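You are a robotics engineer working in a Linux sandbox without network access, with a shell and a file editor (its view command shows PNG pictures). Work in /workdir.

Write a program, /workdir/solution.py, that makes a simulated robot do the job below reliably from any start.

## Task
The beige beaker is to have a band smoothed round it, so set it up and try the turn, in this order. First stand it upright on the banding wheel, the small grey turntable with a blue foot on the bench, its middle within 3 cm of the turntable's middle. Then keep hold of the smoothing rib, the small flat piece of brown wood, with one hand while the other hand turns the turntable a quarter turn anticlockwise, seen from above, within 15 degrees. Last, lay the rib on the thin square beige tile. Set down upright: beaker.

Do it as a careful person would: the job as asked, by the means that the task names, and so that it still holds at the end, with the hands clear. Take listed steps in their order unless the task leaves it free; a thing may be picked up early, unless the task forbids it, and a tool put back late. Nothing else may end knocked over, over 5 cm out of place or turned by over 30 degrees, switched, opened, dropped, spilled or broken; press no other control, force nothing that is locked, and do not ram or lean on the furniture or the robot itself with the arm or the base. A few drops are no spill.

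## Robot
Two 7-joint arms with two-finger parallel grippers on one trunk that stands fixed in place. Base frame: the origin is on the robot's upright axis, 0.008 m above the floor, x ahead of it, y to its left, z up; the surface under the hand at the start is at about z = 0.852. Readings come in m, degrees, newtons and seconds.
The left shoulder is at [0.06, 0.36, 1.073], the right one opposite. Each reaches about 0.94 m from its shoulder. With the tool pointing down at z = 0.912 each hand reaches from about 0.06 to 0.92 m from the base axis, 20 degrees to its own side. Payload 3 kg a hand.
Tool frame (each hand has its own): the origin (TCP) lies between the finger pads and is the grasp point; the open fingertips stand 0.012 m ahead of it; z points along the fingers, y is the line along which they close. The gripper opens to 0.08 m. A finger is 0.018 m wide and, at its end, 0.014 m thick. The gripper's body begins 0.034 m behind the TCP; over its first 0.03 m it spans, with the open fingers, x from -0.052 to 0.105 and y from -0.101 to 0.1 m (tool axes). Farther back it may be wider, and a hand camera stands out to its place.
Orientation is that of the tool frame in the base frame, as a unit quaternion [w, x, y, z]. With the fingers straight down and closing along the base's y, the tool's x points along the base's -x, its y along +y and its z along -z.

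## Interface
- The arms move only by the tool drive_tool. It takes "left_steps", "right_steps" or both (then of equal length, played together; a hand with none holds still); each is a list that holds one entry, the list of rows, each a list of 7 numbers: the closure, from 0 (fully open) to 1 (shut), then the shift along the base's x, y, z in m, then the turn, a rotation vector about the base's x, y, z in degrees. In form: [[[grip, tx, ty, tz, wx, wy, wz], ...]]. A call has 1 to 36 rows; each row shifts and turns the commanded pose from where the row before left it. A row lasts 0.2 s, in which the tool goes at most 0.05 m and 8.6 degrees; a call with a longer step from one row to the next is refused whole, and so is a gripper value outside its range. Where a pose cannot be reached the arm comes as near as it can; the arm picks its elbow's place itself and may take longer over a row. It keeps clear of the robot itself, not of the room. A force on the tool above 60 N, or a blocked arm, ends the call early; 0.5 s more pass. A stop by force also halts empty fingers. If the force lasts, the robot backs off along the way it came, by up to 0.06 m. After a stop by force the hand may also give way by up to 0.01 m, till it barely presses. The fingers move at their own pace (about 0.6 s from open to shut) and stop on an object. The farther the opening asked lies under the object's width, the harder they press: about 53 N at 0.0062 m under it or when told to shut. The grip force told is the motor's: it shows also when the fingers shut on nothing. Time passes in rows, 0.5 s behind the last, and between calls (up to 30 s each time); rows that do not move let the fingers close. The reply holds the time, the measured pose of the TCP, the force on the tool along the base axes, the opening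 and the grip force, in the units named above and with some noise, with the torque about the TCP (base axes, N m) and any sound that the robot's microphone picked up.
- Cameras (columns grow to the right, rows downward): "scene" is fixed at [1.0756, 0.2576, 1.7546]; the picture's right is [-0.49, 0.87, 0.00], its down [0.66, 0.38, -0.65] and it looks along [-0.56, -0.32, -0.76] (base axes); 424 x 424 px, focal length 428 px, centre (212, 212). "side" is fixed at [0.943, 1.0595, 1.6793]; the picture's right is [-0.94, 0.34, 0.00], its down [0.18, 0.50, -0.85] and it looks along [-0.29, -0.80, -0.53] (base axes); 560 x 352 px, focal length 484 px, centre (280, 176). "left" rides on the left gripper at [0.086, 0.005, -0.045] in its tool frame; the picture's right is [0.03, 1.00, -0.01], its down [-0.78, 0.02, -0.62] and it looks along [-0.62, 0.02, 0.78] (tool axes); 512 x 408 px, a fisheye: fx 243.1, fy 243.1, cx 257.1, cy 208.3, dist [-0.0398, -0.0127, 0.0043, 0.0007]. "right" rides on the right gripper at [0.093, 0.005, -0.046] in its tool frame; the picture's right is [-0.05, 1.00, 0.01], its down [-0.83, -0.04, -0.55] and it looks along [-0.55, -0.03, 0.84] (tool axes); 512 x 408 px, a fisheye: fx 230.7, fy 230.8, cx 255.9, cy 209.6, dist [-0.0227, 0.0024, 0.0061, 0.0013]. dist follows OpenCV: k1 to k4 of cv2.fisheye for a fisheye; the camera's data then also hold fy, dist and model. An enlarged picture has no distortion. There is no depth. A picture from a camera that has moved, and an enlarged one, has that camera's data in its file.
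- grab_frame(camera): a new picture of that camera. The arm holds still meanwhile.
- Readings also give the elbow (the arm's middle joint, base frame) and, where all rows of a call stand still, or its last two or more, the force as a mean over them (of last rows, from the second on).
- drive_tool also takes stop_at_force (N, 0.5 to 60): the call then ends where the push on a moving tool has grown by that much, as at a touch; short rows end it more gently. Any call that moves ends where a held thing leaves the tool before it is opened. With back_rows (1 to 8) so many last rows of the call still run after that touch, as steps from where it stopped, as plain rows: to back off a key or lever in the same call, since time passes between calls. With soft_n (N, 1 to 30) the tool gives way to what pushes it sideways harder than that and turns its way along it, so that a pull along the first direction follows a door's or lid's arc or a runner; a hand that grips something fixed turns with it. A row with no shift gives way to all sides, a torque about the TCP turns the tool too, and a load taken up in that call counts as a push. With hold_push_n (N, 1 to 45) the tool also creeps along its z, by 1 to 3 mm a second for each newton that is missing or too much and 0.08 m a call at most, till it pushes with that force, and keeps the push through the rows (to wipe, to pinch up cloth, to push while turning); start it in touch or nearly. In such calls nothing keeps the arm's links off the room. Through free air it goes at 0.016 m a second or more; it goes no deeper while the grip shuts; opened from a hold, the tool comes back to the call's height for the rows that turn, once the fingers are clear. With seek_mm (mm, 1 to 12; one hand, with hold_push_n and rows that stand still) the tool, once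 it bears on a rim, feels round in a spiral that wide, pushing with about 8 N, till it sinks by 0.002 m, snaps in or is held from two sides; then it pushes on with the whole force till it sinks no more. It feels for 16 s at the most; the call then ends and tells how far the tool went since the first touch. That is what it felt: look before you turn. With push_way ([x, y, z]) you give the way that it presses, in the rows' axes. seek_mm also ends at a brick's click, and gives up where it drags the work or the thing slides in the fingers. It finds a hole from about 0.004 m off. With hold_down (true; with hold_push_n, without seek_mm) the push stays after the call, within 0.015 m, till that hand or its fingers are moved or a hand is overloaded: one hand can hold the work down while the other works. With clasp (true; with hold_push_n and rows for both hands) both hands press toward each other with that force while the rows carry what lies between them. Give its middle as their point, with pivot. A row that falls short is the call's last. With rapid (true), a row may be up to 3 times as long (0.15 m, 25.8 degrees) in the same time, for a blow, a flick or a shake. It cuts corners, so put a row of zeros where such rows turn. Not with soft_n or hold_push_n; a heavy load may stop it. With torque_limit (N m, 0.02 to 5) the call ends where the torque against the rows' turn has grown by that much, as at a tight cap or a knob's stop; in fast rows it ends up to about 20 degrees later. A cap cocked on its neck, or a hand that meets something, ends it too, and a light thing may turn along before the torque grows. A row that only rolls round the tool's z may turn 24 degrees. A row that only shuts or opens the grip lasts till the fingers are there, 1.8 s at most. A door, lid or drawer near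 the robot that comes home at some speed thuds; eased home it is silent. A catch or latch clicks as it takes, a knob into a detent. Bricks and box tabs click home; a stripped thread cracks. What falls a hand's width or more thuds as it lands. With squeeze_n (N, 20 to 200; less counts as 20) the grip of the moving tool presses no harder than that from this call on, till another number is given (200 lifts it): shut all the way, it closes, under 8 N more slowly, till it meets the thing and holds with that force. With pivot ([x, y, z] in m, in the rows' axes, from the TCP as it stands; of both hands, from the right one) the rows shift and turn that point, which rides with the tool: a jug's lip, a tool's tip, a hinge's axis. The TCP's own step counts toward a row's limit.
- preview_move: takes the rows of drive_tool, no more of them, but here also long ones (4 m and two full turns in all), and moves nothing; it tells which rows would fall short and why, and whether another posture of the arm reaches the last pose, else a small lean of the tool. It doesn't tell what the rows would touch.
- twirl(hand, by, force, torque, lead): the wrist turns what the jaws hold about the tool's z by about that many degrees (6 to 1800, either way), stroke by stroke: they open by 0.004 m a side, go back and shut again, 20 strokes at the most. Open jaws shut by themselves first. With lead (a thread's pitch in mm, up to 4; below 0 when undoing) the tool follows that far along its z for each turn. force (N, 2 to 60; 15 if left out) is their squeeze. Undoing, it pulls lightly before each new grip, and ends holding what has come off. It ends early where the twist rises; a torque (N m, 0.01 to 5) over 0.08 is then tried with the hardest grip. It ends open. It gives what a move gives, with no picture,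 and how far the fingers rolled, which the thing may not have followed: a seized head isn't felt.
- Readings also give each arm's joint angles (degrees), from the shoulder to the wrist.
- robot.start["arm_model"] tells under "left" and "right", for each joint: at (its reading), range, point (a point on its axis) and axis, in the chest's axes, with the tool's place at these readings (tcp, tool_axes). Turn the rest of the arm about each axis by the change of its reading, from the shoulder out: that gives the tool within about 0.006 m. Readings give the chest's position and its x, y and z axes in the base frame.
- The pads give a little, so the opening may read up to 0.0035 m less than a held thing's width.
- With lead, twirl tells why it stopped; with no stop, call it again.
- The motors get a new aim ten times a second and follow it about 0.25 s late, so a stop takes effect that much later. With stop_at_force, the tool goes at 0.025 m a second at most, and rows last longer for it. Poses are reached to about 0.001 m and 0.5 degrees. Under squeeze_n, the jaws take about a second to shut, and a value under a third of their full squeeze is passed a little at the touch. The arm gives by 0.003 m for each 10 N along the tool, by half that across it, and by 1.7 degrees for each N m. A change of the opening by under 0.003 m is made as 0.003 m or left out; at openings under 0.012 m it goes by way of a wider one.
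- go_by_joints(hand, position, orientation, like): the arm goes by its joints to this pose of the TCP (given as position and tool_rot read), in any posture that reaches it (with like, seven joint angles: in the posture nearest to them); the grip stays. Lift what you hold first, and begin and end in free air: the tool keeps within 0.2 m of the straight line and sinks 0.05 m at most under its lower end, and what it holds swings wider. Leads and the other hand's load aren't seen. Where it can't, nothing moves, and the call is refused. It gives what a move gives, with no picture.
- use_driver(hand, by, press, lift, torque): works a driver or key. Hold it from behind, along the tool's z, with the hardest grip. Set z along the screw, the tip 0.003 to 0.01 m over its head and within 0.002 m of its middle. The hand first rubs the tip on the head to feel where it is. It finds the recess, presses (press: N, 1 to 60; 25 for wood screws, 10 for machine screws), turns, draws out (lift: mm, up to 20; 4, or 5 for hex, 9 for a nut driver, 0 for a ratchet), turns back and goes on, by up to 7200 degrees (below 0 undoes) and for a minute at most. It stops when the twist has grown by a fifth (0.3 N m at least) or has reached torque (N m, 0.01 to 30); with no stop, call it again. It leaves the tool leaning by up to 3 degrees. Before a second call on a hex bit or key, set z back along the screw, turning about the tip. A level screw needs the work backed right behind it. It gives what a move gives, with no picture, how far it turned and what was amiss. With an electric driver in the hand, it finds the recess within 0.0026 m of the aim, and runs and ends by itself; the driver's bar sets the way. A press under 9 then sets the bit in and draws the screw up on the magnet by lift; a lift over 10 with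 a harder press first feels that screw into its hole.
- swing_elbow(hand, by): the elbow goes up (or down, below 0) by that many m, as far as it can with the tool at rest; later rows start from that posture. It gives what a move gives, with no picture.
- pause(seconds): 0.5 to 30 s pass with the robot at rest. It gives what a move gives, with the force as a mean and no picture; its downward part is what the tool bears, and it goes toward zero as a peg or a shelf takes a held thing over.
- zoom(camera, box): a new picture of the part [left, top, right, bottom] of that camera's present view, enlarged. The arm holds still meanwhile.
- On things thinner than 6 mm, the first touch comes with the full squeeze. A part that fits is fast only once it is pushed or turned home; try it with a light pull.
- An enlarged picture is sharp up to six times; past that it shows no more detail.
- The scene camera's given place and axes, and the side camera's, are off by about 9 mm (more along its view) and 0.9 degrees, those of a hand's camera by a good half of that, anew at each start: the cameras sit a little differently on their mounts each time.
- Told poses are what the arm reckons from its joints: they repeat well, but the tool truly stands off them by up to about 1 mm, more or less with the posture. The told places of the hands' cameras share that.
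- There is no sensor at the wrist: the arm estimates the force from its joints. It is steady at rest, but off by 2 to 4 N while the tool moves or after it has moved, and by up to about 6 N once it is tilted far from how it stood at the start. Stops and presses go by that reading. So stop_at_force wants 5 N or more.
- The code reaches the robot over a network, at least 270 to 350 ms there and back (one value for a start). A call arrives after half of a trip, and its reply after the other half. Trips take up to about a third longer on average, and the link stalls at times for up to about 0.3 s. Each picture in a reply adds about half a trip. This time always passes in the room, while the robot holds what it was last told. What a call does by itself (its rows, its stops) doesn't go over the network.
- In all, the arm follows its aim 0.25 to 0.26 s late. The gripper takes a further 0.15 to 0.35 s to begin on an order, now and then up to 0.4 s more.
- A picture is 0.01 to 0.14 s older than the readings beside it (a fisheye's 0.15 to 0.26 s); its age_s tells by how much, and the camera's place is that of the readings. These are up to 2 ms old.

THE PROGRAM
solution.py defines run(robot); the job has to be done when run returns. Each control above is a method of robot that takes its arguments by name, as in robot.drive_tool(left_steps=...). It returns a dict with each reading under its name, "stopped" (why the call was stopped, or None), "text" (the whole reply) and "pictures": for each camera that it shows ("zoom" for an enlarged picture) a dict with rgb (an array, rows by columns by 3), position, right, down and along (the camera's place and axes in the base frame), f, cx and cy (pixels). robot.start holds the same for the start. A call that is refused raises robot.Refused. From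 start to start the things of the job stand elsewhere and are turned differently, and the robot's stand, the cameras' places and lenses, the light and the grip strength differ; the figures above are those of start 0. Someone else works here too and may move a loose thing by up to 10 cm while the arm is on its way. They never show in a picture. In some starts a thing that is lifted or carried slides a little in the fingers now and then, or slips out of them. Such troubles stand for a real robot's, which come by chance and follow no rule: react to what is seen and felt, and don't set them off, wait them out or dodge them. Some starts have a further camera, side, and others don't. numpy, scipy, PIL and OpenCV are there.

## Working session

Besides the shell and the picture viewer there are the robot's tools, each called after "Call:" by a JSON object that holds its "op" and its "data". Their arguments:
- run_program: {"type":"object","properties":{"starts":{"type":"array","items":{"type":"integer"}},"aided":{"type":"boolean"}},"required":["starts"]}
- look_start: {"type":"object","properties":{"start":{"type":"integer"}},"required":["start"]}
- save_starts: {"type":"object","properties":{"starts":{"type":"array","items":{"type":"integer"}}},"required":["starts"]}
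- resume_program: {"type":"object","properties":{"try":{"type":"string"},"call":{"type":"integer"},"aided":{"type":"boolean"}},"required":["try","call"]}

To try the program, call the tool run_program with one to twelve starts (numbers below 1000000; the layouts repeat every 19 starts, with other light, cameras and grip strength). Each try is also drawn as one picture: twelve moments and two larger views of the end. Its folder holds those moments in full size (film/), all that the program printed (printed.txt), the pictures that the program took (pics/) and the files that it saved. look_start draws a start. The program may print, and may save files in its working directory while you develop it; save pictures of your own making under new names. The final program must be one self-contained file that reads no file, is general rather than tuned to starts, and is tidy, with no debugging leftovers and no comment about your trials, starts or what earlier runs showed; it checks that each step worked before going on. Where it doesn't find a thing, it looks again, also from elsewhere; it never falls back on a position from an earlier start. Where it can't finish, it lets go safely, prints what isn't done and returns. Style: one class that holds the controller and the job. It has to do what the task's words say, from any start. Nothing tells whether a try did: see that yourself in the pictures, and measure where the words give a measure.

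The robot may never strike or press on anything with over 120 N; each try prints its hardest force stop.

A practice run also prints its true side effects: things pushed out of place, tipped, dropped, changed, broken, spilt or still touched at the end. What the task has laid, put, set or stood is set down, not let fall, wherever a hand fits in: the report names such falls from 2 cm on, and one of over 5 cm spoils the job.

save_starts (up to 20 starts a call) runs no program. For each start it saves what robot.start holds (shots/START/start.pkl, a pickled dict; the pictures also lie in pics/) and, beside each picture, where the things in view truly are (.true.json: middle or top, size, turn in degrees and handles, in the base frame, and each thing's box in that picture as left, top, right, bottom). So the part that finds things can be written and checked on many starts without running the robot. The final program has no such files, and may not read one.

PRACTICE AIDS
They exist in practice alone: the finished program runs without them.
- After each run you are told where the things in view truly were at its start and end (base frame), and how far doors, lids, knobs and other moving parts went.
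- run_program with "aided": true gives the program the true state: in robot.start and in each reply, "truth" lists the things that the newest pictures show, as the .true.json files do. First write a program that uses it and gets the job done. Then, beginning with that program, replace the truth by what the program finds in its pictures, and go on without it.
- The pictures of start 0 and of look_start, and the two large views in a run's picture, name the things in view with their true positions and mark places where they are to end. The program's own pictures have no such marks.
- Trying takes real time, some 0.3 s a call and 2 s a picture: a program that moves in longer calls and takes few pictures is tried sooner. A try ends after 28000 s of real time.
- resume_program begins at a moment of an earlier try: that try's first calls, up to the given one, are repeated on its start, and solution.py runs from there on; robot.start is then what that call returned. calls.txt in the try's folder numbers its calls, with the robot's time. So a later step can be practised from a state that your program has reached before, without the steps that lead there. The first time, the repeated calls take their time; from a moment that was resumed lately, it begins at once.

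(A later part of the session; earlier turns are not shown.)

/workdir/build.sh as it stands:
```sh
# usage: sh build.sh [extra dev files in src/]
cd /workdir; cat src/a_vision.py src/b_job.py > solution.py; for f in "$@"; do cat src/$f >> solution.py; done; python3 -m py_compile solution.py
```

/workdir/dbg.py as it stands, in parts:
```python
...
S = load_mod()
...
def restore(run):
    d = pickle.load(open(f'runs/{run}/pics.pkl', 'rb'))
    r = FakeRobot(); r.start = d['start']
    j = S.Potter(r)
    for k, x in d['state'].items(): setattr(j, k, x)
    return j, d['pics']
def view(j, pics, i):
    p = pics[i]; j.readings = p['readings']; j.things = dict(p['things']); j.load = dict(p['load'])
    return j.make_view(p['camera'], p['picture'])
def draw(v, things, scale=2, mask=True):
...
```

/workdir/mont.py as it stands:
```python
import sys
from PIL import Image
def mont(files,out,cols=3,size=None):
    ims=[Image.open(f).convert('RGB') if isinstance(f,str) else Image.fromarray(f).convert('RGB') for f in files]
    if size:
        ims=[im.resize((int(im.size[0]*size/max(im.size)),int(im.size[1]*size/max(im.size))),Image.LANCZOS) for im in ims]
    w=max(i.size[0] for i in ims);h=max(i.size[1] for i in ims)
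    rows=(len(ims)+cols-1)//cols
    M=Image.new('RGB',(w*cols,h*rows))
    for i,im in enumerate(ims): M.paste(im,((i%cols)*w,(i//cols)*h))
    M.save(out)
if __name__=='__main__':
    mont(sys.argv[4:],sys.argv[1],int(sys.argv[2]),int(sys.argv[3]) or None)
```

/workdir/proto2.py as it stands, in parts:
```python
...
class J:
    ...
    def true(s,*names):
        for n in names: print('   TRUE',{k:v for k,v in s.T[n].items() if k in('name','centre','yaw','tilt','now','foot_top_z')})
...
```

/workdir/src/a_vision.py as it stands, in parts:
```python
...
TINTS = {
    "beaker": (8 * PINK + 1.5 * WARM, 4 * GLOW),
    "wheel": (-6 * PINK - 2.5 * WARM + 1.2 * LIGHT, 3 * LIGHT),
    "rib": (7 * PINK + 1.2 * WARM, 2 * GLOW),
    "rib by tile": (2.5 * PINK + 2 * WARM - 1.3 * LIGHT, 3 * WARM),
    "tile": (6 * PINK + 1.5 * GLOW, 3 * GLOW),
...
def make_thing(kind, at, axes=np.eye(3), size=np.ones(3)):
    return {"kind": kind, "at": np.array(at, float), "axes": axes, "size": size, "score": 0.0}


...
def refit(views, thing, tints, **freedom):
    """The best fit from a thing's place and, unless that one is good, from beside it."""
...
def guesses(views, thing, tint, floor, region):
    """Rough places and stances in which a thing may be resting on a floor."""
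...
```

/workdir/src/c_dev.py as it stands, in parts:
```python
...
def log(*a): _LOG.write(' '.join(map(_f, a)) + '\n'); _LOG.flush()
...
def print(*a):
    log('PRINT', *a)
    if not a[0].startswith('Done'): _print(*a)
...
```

```bash
cd /workdir && cat > t27.py <<'EOF'
from dbg import *
import glob
for run in sorted(glob.glob('runs/00[678]_*')):
    j, pics = restore(run[5:]); last=None; out=[]
    for p in pics:
        e = p['truth'].get('wooden rib')
        if e is not last and 'left' in p['load'] and p['load']['left']['kind']=='rib':
            out.append(f"t{p['readings']['t']:.0f}:{np.round((np.array(e['centre']) - p['readings']['left_position'])*1000,1).tolist()} tilt{e['tilt']} F{p['readings']['left_finger_force']:.0f}")
        last = e
    if out: print(run[5:], ' '.join(out[:4]))
EOF
python3 t27.py
```

```text
006_start0 t107:[-1.1, 0.6, -10.3] tilt0 F53 t107:[-1.1, 0.6, -10.3] tilt0 F53 t107:[-1.1, 0.6, -10.3] tilt0 F53 t114:[-1.1, 0.6, -10.3] tilt0 F53
006_start1 t110:[-0.6, -1.3, -10.6] tilt0 F44 t115:[-0.6, -1.3, -10.6] tilt0 F44 t132:[-0.7, -1.4, -10.5] tilt0 F44 t132:[-0.7, -1.4, -10.5] tilt0 F44
006_start2 t110:[1.2, -0.2, -11.0] tilt0 F26 t115:[1.2, -0.2, -11.0] tilt0 F26 t132:[1.1, -0.1, -11.0] tilt0 F26 t190:[0.8, 0.4, -10.2] tilt0 F26
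006_start3 t94:[-0.3, -2.5, -10.2] tilt0 F25 t98:[-0.3, -2.5, -10.2] tilt0 F25 t98:[-0.3, -2.5, -10.2] tilt0 F25 t98:[-0.3, -2.5, -10.2] tilt0 F25
006_start5 t112:[-15.7, -5.3, -10.8] tilt0 F43 t117:[-15.7, -5.3, -10.8] tilt0 F43 t133:[-15.7, -5.3, -10.8] tilt0 F43 t133:[-15.7, -5.3, -10.8] tilt0 F43
007_start1 t128:[-1.7, -1.4, -11.3] tilt0 F44 t133:[-1.6, -1.5, -10.2] tilt0 F45 t149:[-1.6, -1.4, -11.3] tilt0 F44 t149:[-1.6, -1.4, -11.3] tilt0 F44
007_start10 t130:[1.6, -0.5, -9.9] tilt0 F31 t135:[0.5, -0.6, -9.9] tilt0 F31 t152:[1.6, -0.4, -10.0] tilt0 F30 t152:[1.6, -0.4, -10.0] tilt0 F30
007_start3 t118:[0.0, -2.4, -9.7] tilt0 F25 t123:[0.0, -2.4, -9.7] tilt0 F25 t138:[-0.1, -2.4, -9.6] tilt0 F25
007_start4 t230:[0.9, 0.8, -10.8] tilt1 F56 t235:[0.9, 0.8, -10.8] tilt1 F56 t251:[1.0, 0.8, -10.8] tilt1 F56
007_start7 t134:[-1.0, -0.5, -10.4] tilt0 F28 t139:[-1.0, -0.4, -10.5] tilt0 F28 t155:[-1.1, -0.5, -10.4] tilt0 F28 t155:[-1.1, -0.5, -10.4] tilt0 F28
007_start9 t122:[-2.1, -0.2, -10.9] tilt0 F43 t127:[-2.2, -0.2, -10.9] tilt0 F43 t143:[-2.2, -0.3, -10.8] tilt0 F43
008_start11 t169:[0.0, -0.1, -9.8] tilt0 F54 t173:[0.0, 0.0, -9.8] tilt0 F54 t265:[0.3, -0.8, -9.5] tilt0 F54 t270:[0.2, -0.8, -9.5] tilt0 F54
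008_start12 t179:[-0.6, -1.9, -10.3] tilt0 F46 t184:[-0.6, -2.0, -10.4] tilt0 F46 t230:[-0.9, -2.6, -10.9] tilt0 F46 t236:[-1.0, -2.6, -10.9] tilt0 F46
008_start4 t177:[-0.6, -0.7, -9.4] tilt0 F58 t181:[-0.6, -0.7, -10.4] tilt0 F57 t246:[-0.4, -1.2, -10.2] tilt0 F56 t250:[-0.3, -1.2, -10.3] tilt0 F57
008_start7 t155:[-0.5, -0.8, -10.6] tilt0 F28 t159:[-0.5, -1.7, -10.7] tilt0 F28 t205:[-0.5, -1.1, -10.5] tilt0 F29 t210:[-0.5, -1.1, -10.6] tilt0 F28
008_start9 t126:[-2.0, 0.1, -10.5] tilt0 F43 t130:[-2.0, 0.1, -10.5] tilt0 F43 t176:[-2.0, -0.3, -10.6] tilt0 F42 t180:[-1.1, -0.2, -10.6] tilt0 F43
```

```bash
cd /workdir && for s in $(seq 0 19); do ls shots/$s/pics | grep -q side || echo -n "noside$s "; done; sh build.sh c_dev.py; cat > odd.sh <<'EOF'
# unusual lines in the logs of a run
for d in runs/$1_*; do echo "== $d"; grep -v "PRINT Done" $d/log.txt | awk 'NR>5 || /sc0\.[0-6]/ && !/bottle/ || /bottle.*sc0\.[0-3]/' | grep -- '-> False\|-> None\|search\|!!\|PRINT\|sc0\.[0-6]' | grep -v "stroke\|^[0-9]* *grasp\|^[0-9]* *put\|travel" | cut -c1-${2:-125} | head -${3:-10}; done
EOF
```

```text
(no output)
```

Call:
{"op": "run_program", "data": {"starts": [31,32,33,34,35,36,37,38,39,40,41,42]}}

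```text
start 31: the program ran to its end; ended at 156 s after 67 calls; force stops 0; side effects: none; picture: runs/009_start31/film.png
truly, at the start (base frame, m): biscuit beaker middle [0.52, -0.101, 0.907], turned 4.0 degrees; banding wheel top [0.822, -0.275, 0.923], turned -94.0 degrees; wooden rib middle [0.497, 0.265, 0.863], turned -110.0 degrees; banding wheel top middle [0.822, -0.275, 0.915], turned to -0.0 degrees (shut 0.0, open 360.0); large biscuit tile middle [0.655, -0.177, 0.865], turned 93.0 degrees
truly, at the end (base frame, m): biscuit beaker middle [0.821, -0.274, 0.971], turned 20.0 degrees; banding wheel top [0.822, -0.275, 0.923], turned -2.0 degrees; wooden rib middle [0.65, -0.173, 0.874], turned 136.0 degrees; banding wheel top middle [0.822, -0.275, 0.915], turned to 91.6 degrees (shut 0.0, open 360.0); large biscuit tile middle [0.655, -0.178, 0.865], turned 93.0 degrees; banding wheel middle [0.822, -0.275, 0.881], turned -94.0 degrees; wooden paddle middle [0.781, 0.082, 0.867], turned -77.0 degrees; tile drawer middle [0.525, -0.077, 0.729], slid to 0.0 (shut 0.0, open 0.32); round throwing sponge middle [0.971, -0.092, 0.874]
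truly, parts that move: banding wheel top turns from 0 (shut) to 360 (open) degrees: -0 at the start, -0.2 to 92.1 on the way, 91.6 at the end; tile drawer slides from 0 (shut) to 320 (open) mm: 0 at the start, 0 to 0 on the way, 0 at the end

start 32: the program ran to its end; ended at 175 s after 80 calls; force stops 0; side effects: none; picture: runs/009_start32/film.png
truly, at the start (base frame, m): biscuit beaker middle [0.386, 0.133, 0.907], turned -65.0 degrees; banding wheel top [0.786, -0.24, 0.922], turned -99.0 degrees; wooden rib middle [0.52, 0.209, 0.862], turned -121.0 degrees; banding wheel top middle [0.786, -0.24, 0.915], turned to -0.0 degrees (shut 0.0, open 360.0); large biscuit tile middle [0.8, -0.079, 0.865], turned 169.0 degrees; wooden paddle middle [0.727, 0.136, 0.867], turned 9.0 degrees; slim clay bottle middle [0.885, 0.322, 0.989]; banding wheel middle [0.786, -0.24, 0.88], turned -99.0 degrees
truly, at the end (base frame, m): biscuit beaker middle [0.787, -0.239, 0.97], turned -47.0 degrees; banding wheel top [0.786, -0.24, 0.922], turned -5.0 degrees; wooden rib middle [0.798, -0.068, 0.873], turned 121.0 degrees; banding wheel top middle [0.786, -0.24, 0.915], turned to 93.1 degrees (shut 0.0, open 360.0); large biscuit tile middle [0.8, -0.079, 0.865], turned 169.0 degrees; round throwing sponge middle [0.912, -0.055, 0.873]; banding wheel middle [0.786, -0.24, 0.88], turned -99.0 degrees; wooden paddle middle [0.727, 0.136, 0.867], turned 9.0 degrees
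truly, parts that move: banding wheel top turns from 0 (shut) to 360 (open) degrees: -0 at the start, -0.5 to 93.3 on the way, 93.1 at the end; tile drawer slides from 0 (shut) to 320 (open) mm: 38.2 at the start, 38.2 to 38.2 on the way, 38.2 at the end; stamp drawer slides from 0 (shut) to 320 (open) mm: 0 at the start, 0 to 0 on the way, 0 at the end

start 33: the program ran to its end; ended at 140 s after 59 calls; force stops 0; side effects: none; picture: runs/009_start33/film.png
truly, at the start (base frame, m): biscuit beaker middle [0.338, -0.217, 0.907], turned -109.0 degrees; banding wheel top [0.743, -0.318, 0.923], turned -88.0 degrees; wooden rib middle [0.387, 0.197, 0.862], turned 21.0 degrees; banding wheel top middle [0.743, -0.318, 0.915], turned to -0.0 degrees (shut 0.0, open 360.0); large biscuit tile middle [0.534, -0.257, 0.865], turned -108.0 degrees; wooden paddle middle [0.751, 0.011, 0.867], turned -28.0 degrees
truly, at the end (base frame, m): biscuit beaker middle [0.74, -0.318, 0.97], turned -4.0 degrees; banding wheel top [0.743, -0.318, 0.923], turned 3.0 degrees; wooden rib middle [0.534, -0.258, 0.873], turned -60.0 degrees; banding wheel top middle [0.743, -0.318, 0.915], turned to 90.4 degrees (shut 0.0, open 360.0); large biscuit tile middle [0.534, -0.257, 0.865], turned -108.0 degrees; banding wheel middle [0.743, -0.318, 0.88], turned -88.0 degrees; tile drawer middle [0.417, -0.137, 0.729], slid to 0.0276 (shut 0.0, open 0.32); wooden paddle middle [0.751, 0.011, 0.867], turned -28.0 degrees; round throwing sponge middle [0.89, -0.147, 0.873]
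truly, parts that move: banding wheel top turns from 0 (shut) to 360 (open) degrees: -0 at the start, -0 to 91 on the way, 90.4 at the end; tile drawer slides from 0 (shut) to 320 (open) mm: 27.6 at the start, 27.6 to 27.6 on the way, 27.6 at the end; stamp drawer slides from 0 (shut) to 320 (open) mm: 0 at the start, 0 to 0 on the way, 0 at the end

start 34: the program ran to its end; ended at 141 s after 58 calls; force stops 0; side effects: none; picture: runs/009_start34/film.png
truly, at the start (base frame, m): biscuit beaker middle [0.283, -0.111, 0.908], turned -33.0 degrees; banding wheel top [0.72, -0.185, 0.923], turned -80.0 degrees; wooden rib middle [0.464, 0.178, 0.863], turned -151.0 degrees; banding wheel top middle [0.72, -0.185, 0.916], turned to -0.0 degrees (shut 0.0, open 360.0); large biscuit tile middle [0.585, -0.029, 0.866], turned -91.0 degrees; wooden paddle middle [0.704, 0.116, 0.868], turned 3.0 degrees; banding wheel middle [0.72, -0.185, 0.881], turned -80.0 degrees
truly, at the end (base frame, m): biscuit beaker middle [0.721, -0.183, 0.971], turned 12.0 degrees; banding wheel top [0.72, -0.185, 0.923], turned 11.0 degrees; wooden rib middle [0.583, -0.028, 0.874], turned 151.0 degrees; banding wheel top middle [0.72, -0.185, 0.916], turned to 91.2 degrees (shut 0.0, open 360.0); large biscuit tile middle [0.585, -0.029, 0.866], turned -91.0 degrees
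truly, parts that move: banding wheel top turns from 0 (shut) to 360 (open) degrees: -0 at the start, -0.6 to 91.6 on the way, 91.2 at the end

start 35: the program ran to its end; ended at 139 s after 57 calls; force stops 0; side effects: none; picture: runs/009_start35/film.png
truly, at the start (base frame, m): biscuit beaker middle [0.634, -0.196, 0.908], turned 31.0 degrees; banding wheel top [0.816, -0.173, 0.924], turned -86.0 degrees; wooden rib middle [0.484, 0.363, 0.863], turned 58.0 degrees; banding wheel top middle [0.816, -0.173, 0.916], turned to -0.0 degrees (shut 0.0, open 360.0); large biscuit tile middle [0.52, 0.008, 0.866], turned 94.0 degrees; wooden paddle middle [0.806, 0.126, 0.868], turned -70.0 degrees; slim clay bottle middle [0.893, 0.388, 0.99]; banding wheel middle [0.816, -0.173, 0.881], turned -86.0 degrees
truly, at the end (base frame, m): biscuit beaker middle [0.815, -0.172, 0.972], turned 46.0 degrees; banding wheel top [0.816, -0.173, 0.924], turned 6.0 degrees; wooden rib middle [0.52, 0.01, 0.874], turned -29.0 degrees; banding wheel top middle [0.816, -0.173, 0.916], turned to 91.2 degrees (shut 0.0, open 360.0); large biscuit tile middle [0.52, 0.008, 0.866], turned 94.0 degrees; grey clay ball middle [0.678, 0.721, 0.89]
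truly, parts that move: banding wheel top turns from 0 (shut) to 360 (open) degrees: -0 at the start, -0.1 to 91.7 on the way, 91.2 at the end; stamp drawer slides from 0 (shut) to 320 (open) mm: 58 at the start, 58 to 58 on the way, 58 at the end

start 36: the program ran to its end; ended at 179 s after 79 calls; force stops 0; side effects: none; picture: runs/009_start36/film.png
truly, at the start (base frame, m): biscuit beaker middle [0.467, -0.261, 0.907], turned -76.0 degrees; banding wheel top [0.818, -0.28, 0.923], turned -79.0 degrees; wooden rib middle [0.429, 0.224, 0.862], turned -21.0 degrees; banding wheel top middle [0.818, -0.28, 0.915], turned to -0.0 degrees (shut 0.0, open 360.0); large biscuit tile middle [0.548, -0.036, 0.865], turned -42.0 degrees
truly, at the end (base frame, m): biscuit beaker middle [0.815, -0.28, 0.97], turned 18.0 degrees; banding wheel top [0.818, -0.28, 0.923], turned 13.0 degrees; wooden rib middle [0.55, -0.036, 0.873], turned -44.0 degrees; banding wheel top middle [0.818, -0.28, 0.915], turned to 91.6 degrees (shut 0.0, open 360.0); large biscuit tile middle [0.548, -0.036, 0.865], turned -42.0 degrees
truly, parts that move: banding wheel top turns from 0 (shut) to 360 (open) degrees: -0 at the start, -0.1 to 92.5 on the way, 91.6 at the end; tile drawer slides from 0 (shut) to 320 (open) mm: 0 at the start, 0 to 0 on the way, 0 at the end; stamp drawer slides from 0 (shut) to 320 (open) mm: 0 at the start, 0 to 0 on the way, 0 at the end

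start 37: the program ran to its end; ended at 139 s after 58 calls; force stops 0; side effects: none; picture: runs/009_start37/film.png
truly, at the start (base frame, m): biscuit beaker middle [0.518, -0.114, 0.909], turned -9.0 degrees; banding wheel top [0.73, -0.145, 0.925], turned -96.0 degrees; wooden rib middle [0.345, 0.18, 0.865], turned -139.0 degrees; banding wheel top middle [0.73, -0.145, 0.917], turned to -0.0 degrees (shut 0.0, open 360.0); large biscuit tile middle [0.469, 0.041, 0.867], turned 168.0 degrees; wooden paddle middle [0.647, 0.205, 0.869], turned -30.0 degrees; round throwing sponge middle [0.867, 0.057, 0.876]; banding wheel middle [0.73, -0.145, 0.883], turned -96.0 degrees; slim clay bottle middle [0.837, 0.434, 0.991]
truly, at the end (base frame, m): biscuit beaker middle [0.729, -0.145, 0.973], turned 65.0 degrees; banding wheel top [0.73, -0.145, 0.925], turned -8.0 degrees; wooden rib middle [0.473, 0.038, 0.876], turned 137.0 degrees; banding wheel top middle [0.73, -0.145, 0.917], turned to 88.7 degrees (shut 0.0, open 360.0); large biscuit tile middle [0.469, 0.041, 0.867], turned 168.0 degrees
truly, parts that move: banding wheel top turns from 0 (shut) to 360 (open) degrees: -0 at the start, -0.1 to 89.4 on the way, 88.7 at the end

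start 38: the program ran to its end; ended at 135 s after 57 calls; force stops 0; side effects: none; picture: runs/009_start38/film.png
truly, at the start (base frame, m): biscuit beaker middle [0.429, -0.266, 0.9], turned 168.0 degrees; banding wheel top [0.787, -0.196, 0.915], turned -73.0 degrees; wooden rib middle [0.584, 0.334, 0.855], turned 127.0 degrees; banding wheel top middle [0.787, -0.196, 0.908], turned to -0.0 degrees (shut 0.0, open 360.0); large biscuit tile middle [0.441, 0.023, 0.857], turned 103.0 degrees; wooden paddle middle [0.703, 0.112, 0.859], turned -28.0 degrees; slim clay bottle middle [0.846, 0.373, 0.981]; banding wheel middle [0.787, -0.196, 0.873], turned -73.0 degrees
truly, at the end (base frame, m): biscuit beaker middle [0.784, -0.196, 0.963], turned -86.0 degrees; banding wheel top [0.787, -0.196, 0.915], turned 18.0 degrees; wooden rib middle [0.44, 0.024, 0.866], turned 136.0 degrees; banding wheel top middle [0.787, -0.196, 0.908], turned to 91.4 degrees (shut 0.0, open 360.0); large biscuit tile middle [0.441, 0.023, 0.857], turned 103.0 degrees; grey clay ball middle [0.619, 0.699, 0.882]
truly, parts that move: banding wheel top turns from 0 (shut) to 360 (open) degrees: -0 at the start, -0 to 92 on the way, 91.4 at the end; tile drawer slides from 0 (shut) to 320 (open) mm: 0 at the start, 0 to 0 on the way, 0 at the end

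start 39: the program ran to its end; ended at 160 s after 69 calls; force stops 0; side effects: none; picture: runs/009_start39/film.png
truly, at the start (base frame, m): biscuit beaker middle [0.354, 0.005, 0.909], turned -31.0 degrees; banding wheel top [0.777, -0.201, 0.925], turned -82.0 degrees; wooden rib middle [0.541, 0.346, 0.864], turned -149.0 degrees; banding wheel top middle [0.777, -0.201, 0.917], turned to -0.0 degrees (shut 0.0, open 360.0); large biscuit tile middle [0.593, -0.076, 0.867], turned -93.0 degrees; wooden paddle middle [0.702, 0.152, 0.869], turned -37.0 degrees; slim clay bottle middle [0.872, 0.371, 0.991]; banding wheel middle [0.777, -0.201, 0.882], turned -82.0 degrees
truly, at the end (base frame, m): biscuit beaker middle [0.778, -0.199, 0.972], turned 13.0 degrees; banding wheel top [0.777, -0.201, 0.925], turned 9.0 degrees; wooden rib middle [0.59, -0.075, 0.875], turned 135.0 degrees; banding wheel top middle [0.777, -0.201, 0.917], turned to 90.6 degrees (shut 0.0, open 360.0); large biscuit tile middle [0.593, -0.076, 0.867], turned -93.0 degrees
truly, parts that move: banding wheel top turns from 0 (shut) to 360 (open) degrees: -0 at the start, -0.4 to 90.7 on the way, 90.6 at the end; tile drawer slides from 0 (shut) to 320 (open) mm: 0 at the start, 0 to 0 on the way, 0 at the end; stamp drawer slides from 0 (shut) to 320 (open) mm: 51.5 at the start, 51.5 to 51.5 on the way, 51.5 at the end

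start 40: the program ran to its end; ended at 178 s after 78 calls; force stops 0; side effects: none; picture: runs/009_start40/film.png
truly, at the start (base frame, m): biscuit beaker middle [0.337, 0.193, 0.906], turned -135.0 degrees; banding wheel top [0.783, -0.083, 0.921], turned -95.0 degrees; wooden rib middle [0.406, 0.328, 0.861], turned -15.0 degrees; banding wheel top middle [0.783, -0.083, 0.914], turned to -0.0 degrees (shut 0.0, open 360.0); large biscuit tile middle [0.509, -0.069, 0.863], turned 113.0 degrees; wooden paddle middle [0.676, 0.236, 0.866], turned 16.0 degrees; slim clay bottle middle [0.826, 0.479, 0.987]; banding wheel middle [0.783, -0.083, 0.879], turned -95.0 degrees; round throwing sponge middle [0.894, 0.107, 0.872]
truly, at the end (base frame, m): biscuit beaker middle [0.783, -0.082, 0.969], turned -164.0 degrees; banding wheel top [0.783, -0.083, 0.921], turned -4.0 degrees; wooden rib middle [0.508, -0.07, 0.872], turned -44.0 degrees; banding wheel top middle [0.783, -0.083, 0.914], turned to 91.2 degrees (shut 0.0, open 360.0); large biscuit tile middle [0.509, -0.07, 0.863], turned 113.0 degrees; grey clay ball middle [0.595, 0.801, 0.888]
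truly, parts that move: banding wheel top turns from 0 (shut) to 360 (open) degrees: -0 at the start, -0.1 to 91.9 on the way, 91.2 at the end

start 41: the program ran to its end; ended at 143 s after 62 calls; force stops 0; side effects: none; picture: runs/009_start41/film.png
truly, at the start (base frame, m): biscuit beaker middle [0.297, -0.252, 0.9], turned -131.0 degrees; banding wheel top [0.73, -0.235, 0.916], turned -84.0 degrees; wooden rib middle [0.525, 0.331, 0.856], turned -116.0 degrees; banding wheel top middle [0.73, -0.235, 0.908], turned to -0.0 degrees (shut 0.0, open 360.0); large biscuit tile middle [0.54, -0.123, 0.858], turned -21.0 degrees; banding wheel middle [0.73, -0.235, 0.874], turned -84.0 degrees; wooden paddle middle [0.765, 0.102, 0.861], turned 29.0 degrees
truly, at the end (base frame, m): biscuit beaker middle [0.731, -0.234, 0.964], turned -118.0 degrees; banding wheel top [0.73, -0.235, 0.916], turned 5.0 degrees; wooden rib middle [0.539, -0.122, 0.867], turned 136.0 degrees; banding wheel top middle [0.73, -0.235, 0.908], turned to 89.1 degrees (shut 0.0, open 360.0); large biscuit tile middle [0.54, -0.123, 0.858], turned -21.0 degrees; grey clay ball middle [0.632, 0.672, 0.883]
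truly, parts that move: banding wheel top turns from 0 (shut) to 360 (open) degrees: -0 at the start, -0 to 91 on the way, 89.1 at the end

start 42: the program ran to its end; ended at 146 s after 59 calls; force stops 0; side effects: none; picture: runs/009_start42/film.png
truly, at the start (base frame, m): biscuit beaker middle [0.325, -0.029, 0.918], turned 0.0 degrees; banding wheel top [0.757, -0.139, 0.933], turned -79.0 degrees; wooden rib middle [0.554, -0.005, 0.873], turned -157.0 degrees; banding wheel top middle [0.757, -0.139, 0.925], turned to -0.0 degrees (shut 0.0, open 360.0); large biscuit tile middle [0.72, 0.035, 0.875], turned 171.0 degrees; wooden paddle middle [0.751, 0.226, 0.878], turned 24.0 degrees
truly, at the end (base frame, m): biscuit beaker middle [0.758, -0.137, 0.981], turned 44.0 degrees; banding wheel top [0.757, -0.139, 0.933], turned 12.0 degrees; wooden rib middle [0.719, 0.045, 0.884], turned 106.0 degrees; banding wheel top middle [0.757, -0.139, 0.925], turned to 90.9 degrees (shut 0.0, open 360.0); large biscuit tile middle [0.72, 0.034, 0.875], turned 171.0 degrees; round throwing sponge middle [0.882, 0.043, 0.884]; banding wheel middle [0.757, -0.139, 0.891], turned -79.0 degrees; wooden paddle middle [0.751, 0.226, 0.878], turned 24.0 degrees; slim clay bottle middle [0.839, 0.419, 0.999]
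truly, parts that move: banding wheel top turns from 0 (shut) to 360 (open) degrees: -0 at the start, -0.2 to 91.9 on the way, 90.9 at the end; tile drawer slides from 0 (shut) to 320 (open) mm: 0 at the start, 0 to 0 on the way, 0 at the end
```

```bash
cd /workdir && cp -r src src_v2 && sh odd.sh 009 118 9
```

```text
== runs/009_start31
12 search bottle -> <bottle [0.995, 0.239, 0.989] yaw-9 lean0 s1.00 sc0.08> p0,1,2,3,4,5,6,7,8,9 
33  confirm beaker -> False <beaker [0.519, -0.1, 0.907] yaw1 lean0 s1.00 sc0.85> p10 
33  search beaker 0.1800 -> <beaker [0.465, -0.072, 0.908] yaw0 lean0 s0.99 sc0.58> p10,11,12 
33  search beaker inf -> <beaker [0.465, -0.072, 0.908] yaw-12 lean0 s0.99 sc0.58> p10,11,12 
42  search beaker 0.1800 -> <beaker [0.449, -0.063, 0.908] yaw-3 lean0 s1.00 sc0.89> p13,14,15 
     !! left hand out of reach, approached as far as the arm can:row 3 (row 3: the arm is stretched; short by 0.02 m a
150  confirm beaker -> True <beaker [0.822, -0.272, 0.969] yaw-114 lean0 s0.99 sc0.68> p25 
   !! left hand out of reach, approached as far as the arm can:row 1 (row 1: the arm is stretched; short by 0.008 m an
== runs/009_start32
32  confirm beaker -> False <beaker [0.385, 0.134, 0.906] yaw35 lean0 s1.01 sc0.77> p10 
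32  search beaker 0.1800 -> <beaker [0.361, 0.186, 0.906] yaw10 lean0 s1.00 sc0.78> p10,11,12 
90  confirm beaker -> True <beaker [0.789, -0.241, 0.968] yaw-99 lean0 s1.00 sc0.64> p17 
112  confirm beaker -> True <beaker [0.788, -0.239, 0.968] yaw-98 lean0 s1.00 sc0.68> p19 
118  choose left -> None
     !! right hand out of reach, approached as far as the arm can:row 3 (row 3: the arm is stretched; short by 0.013 m
170  confirm beaker -> False <beaker [0.788, -0.239, 0.968] yaw-98 lean0 s1.00 sc0.68> p24 
170  search beaker 0.1800 -> <beaker [0.786, -0.239, 0.968] yaw-7 lean0 s1.00 sc0.93> p24,25,26 
170  confirm wheel -> True <wheel [0.788, -0.238, 0.919] yaw-15 lean0 s1.01 sc0.69> p24 
== runs/009_start33
85  confirm beaker -> True <beaker [0.742, -0.315, 0.97] yaw4 lean0 s1.00 sc0.68> p14 
106  confirm beaker -> True <beaker [0.739, -0.317, 0.97] yaw0 lean0 s1.00 sc0.68> p16 
     !! left hand out of reach, approached as far as the arm can:row 5 (row 5: the arm is stretched; short by 0.039 m 
     !! right hand out of reach, approached as far as the arm can:row 12 (row 12: the arm would meet the other arm; sh
   !! left hand out of reach, approached as far as the arm can:row 1 (row 1: the arm would meet the other arm; short b
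== runs/009_start34
34  confirm beaker -> True <beaker [0.282, -0.109, 0.91] yaw12 lean0 s1.03 sc0.63> p10 
85  confirm beaker -> True <beaker [0.722, -0.185, 0.972] yaw-20 lean0 s1.02 sc0.68> p14 
106  confirm beaker -> True <beaker [0.721, -0.181, 0.972] yaw-5 lean0 s1.02 sc0.64> p16 
136  confirm beaker -> True <beaker [0.721, -0.181, 0.972] yaw-13 lean0 s1.02 sc0.61> p19 
== runs/009_start35
102  confirm beaker -> True <beaker [0.814, -0.171, 0.972] yaw-71 lean0 s0.99 sc0.68> p16 
133  confirm beaker -> True <beaker [0.814, -0.171, 0.972] yaw-65 lean0 s0.99 sc0.68> p19 
== runs/009_start36
87  confirm beaker -> False <beaker [0.815, -0.274, 0.97] yaw59 lean0 s0.99 sc0.98> p14 
87  search beaker 0.1800 -> <beaker [0.845, -0.264, 0.97] yaw-13 lean0 s0.99 sc0.95> p14,15,16 
== runs/009_start37
104  confirm beaker -> True <beaker [0.728, -0.145, 0.976] yaw-95 lean0 s1.00 sc0.61> p16 
133  confirm beaker -> True <beaker [0.727, -0.145, 0.976] yaw-86 lean0 s1.00 sc0.61> p19 
== runs/009_start38
== runs/009_start39
81  confirm rib -> False <rib [0.542, 0.347, 0.864] yaw-149 lean0 s0.98 sc0.98> p14 
81  search rib 0.1800 -> <rib [0.474, 0.323, 0.864] yaw-149 lean0 s0.99 sc0.94> p14,15,16 
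101  confirm beaker -> True <beaker [0.779, -0.2, 0.971] yaw-71 lean0 s1.00 sc0.68> p18 
122  confirm beaker -> True <beaker [0.778, -0.198, 0.971] yaw-88 lean0 s1.00 sc0.68> p20 
154  confirm beaker -> True <beaker [0.778, -0.198, 0.971] yaw-90 lean0 s1.00 sc0.64> p23 
== runs/009_start40
12 search bottle -> <bottle [0.995, 0.515, 0.988] yaw2 lean0 s1.00 sc0.17> p0,1,2,3,4,5,6,7,8,9 
84  confirm beaker -> False <beaker [0.783, -0.083, 0.969] yaw-111 lean0 s1.00 sc0.95> p14 
84  search beaker 0.1800 -> <beaker [0.752, -0.088, 0.969] yaw-29 lean0 s1.00 sc0.96> p14,15,16 
== runs/009_start41
12 search bottle -> <bottle [1.002, 0.43, 0.983] yaw5 lean0 s1.00 sc0.20> p0,1,2,3,4,5,6,7,8,9 
66  confirm rib -> False <rib [0.525, 0.332, 0.856] yaw-117 lean0 s1.00 sc0.95> p13 
66  search rib 0.1800 -> <rib [0.542, 0.384, 0.856] yaw-117 lean0 s0.99 sc0.90> p13,14,15 
85  confirm beaker -> True <beaker [0.73, -0.235, 0.963] yaw-108 lean0 s1.02 sc0.61> p17 
106  confirm beaker -> True <beaker [0.731, -0.234, 0.963] yaw-88 lean0 s1.02 sc0.61> p19 
138  confirm beaker -> True <beaker [0.731, -0.234, 0.963] yaw-93 lean0 s1.02 sc0.64> p22 
== runs/009_start42
     !! left hand out of reach, approached as far as the arm can:row 8 (row 8: the arm is stretched; short by 0.011 m 
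138  confirm beaker -> True <beaker [0.761, -0.137, 0.979] yaw-117 lean0 s1.01 sc0.68> p19 
   !! left hand out of reach, approached as far as the arm can:row 1 (row 1: the arm is stretched; short by 0.009 m an
```

```bash
cd /workdir && cat > t28.py <<'EOF'
from dbg import *
import json, glob
ims=[]
for s in (31,40,41):
    j, pics = restore(f'009_start{s}'); th = pics[10]['things']
    vs = [view(j, pics, i) for i in range(10)]; j.things = {k:t for k,t in th.items()}
    e = [t for f in glob.glob(f'shots/{s%19}/pics/*.true.json') for t in json.load(open(f))['things'] if 'bottle' in t['name']]
    T = S.TINTS['bottle']; print(s, e[:1])
    g = S.guesses(vs, S.make_thing('bottle', [0,0,0]), T[0], j.bench, j.bench_top); print([np.round(x['at'],2) for x in g])
    if e:
        b = S.refit(vs, S.make_thing('bottle', e[0]['centre']), T); print(b['at'], b['score'])
    ims.append(draw(vs[3], [], 1, False)); 
    if s==40: ims.append(draw(vs[6], [], 1, False)); ims.append(np.dstack([j.bench_top*120+j.clutter*100]*3).astype(np.uint8))
j, pics = restore('009_start34'); v = view(j,pics,10); ims.append(draw(v, [j.things['beaker']], 1))
mont(ims,'/tmp/m.png',3,512)
EOF
python3 t28.py
```

```text
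31 []
[array([0.99, 0.4 , 0.99]), array([ 0.98, -0.18,  0.99]), array([0.99, 0.23, 0.99]), array([0.99, 0.36, 0.99]), array([0.95, 0.27, 0.99])]
40 [{'name': 'slim clay bottle', 'centre': [0.826, 0.479, 0.987], 'corners': [[0.881, 0.47, 0.962], [0.835, 0.533, 0.962], [0.772, 0.488, 0.962], [0.818, 0.424, 0.962]], 'top_z': 1.121, 'box': [415, 99, 481, 175]}]
[array([0.99, 0.54, 0.99]), array([0.92, 0.61, 0.99]), array([0.97, 0.65, 0.99]), array([0.99, 0.5 , 0.99]), array([0.99, 0.58, 0.99])]
[0.82783352 0.48057301 0.987     ] 0.5877747012772291
41 [{'name': 'slim clay bottle', 'centre': [0.835, 0.331, 0.982], 'corners': [[0.888, 0.318, 0.957], [0.848, 0.385, 0.957], [0.782, 0.345, 0.957], [0.821, 0.278, 0.957]], 'top_z': 1.115, 'box': [252, 0, 292, 54]}]
[array([ 0.99, -0.19,  0.98]), array([ 0.99, -0.15,  0.98]), array([0.22, 0.04, 0.98]), array([0.98, 0.46, 0.98]), array([0.23, 0.08, 0.98])]
[0.83542233 0.3323229  0.982     ] 0.6352816195797616
```

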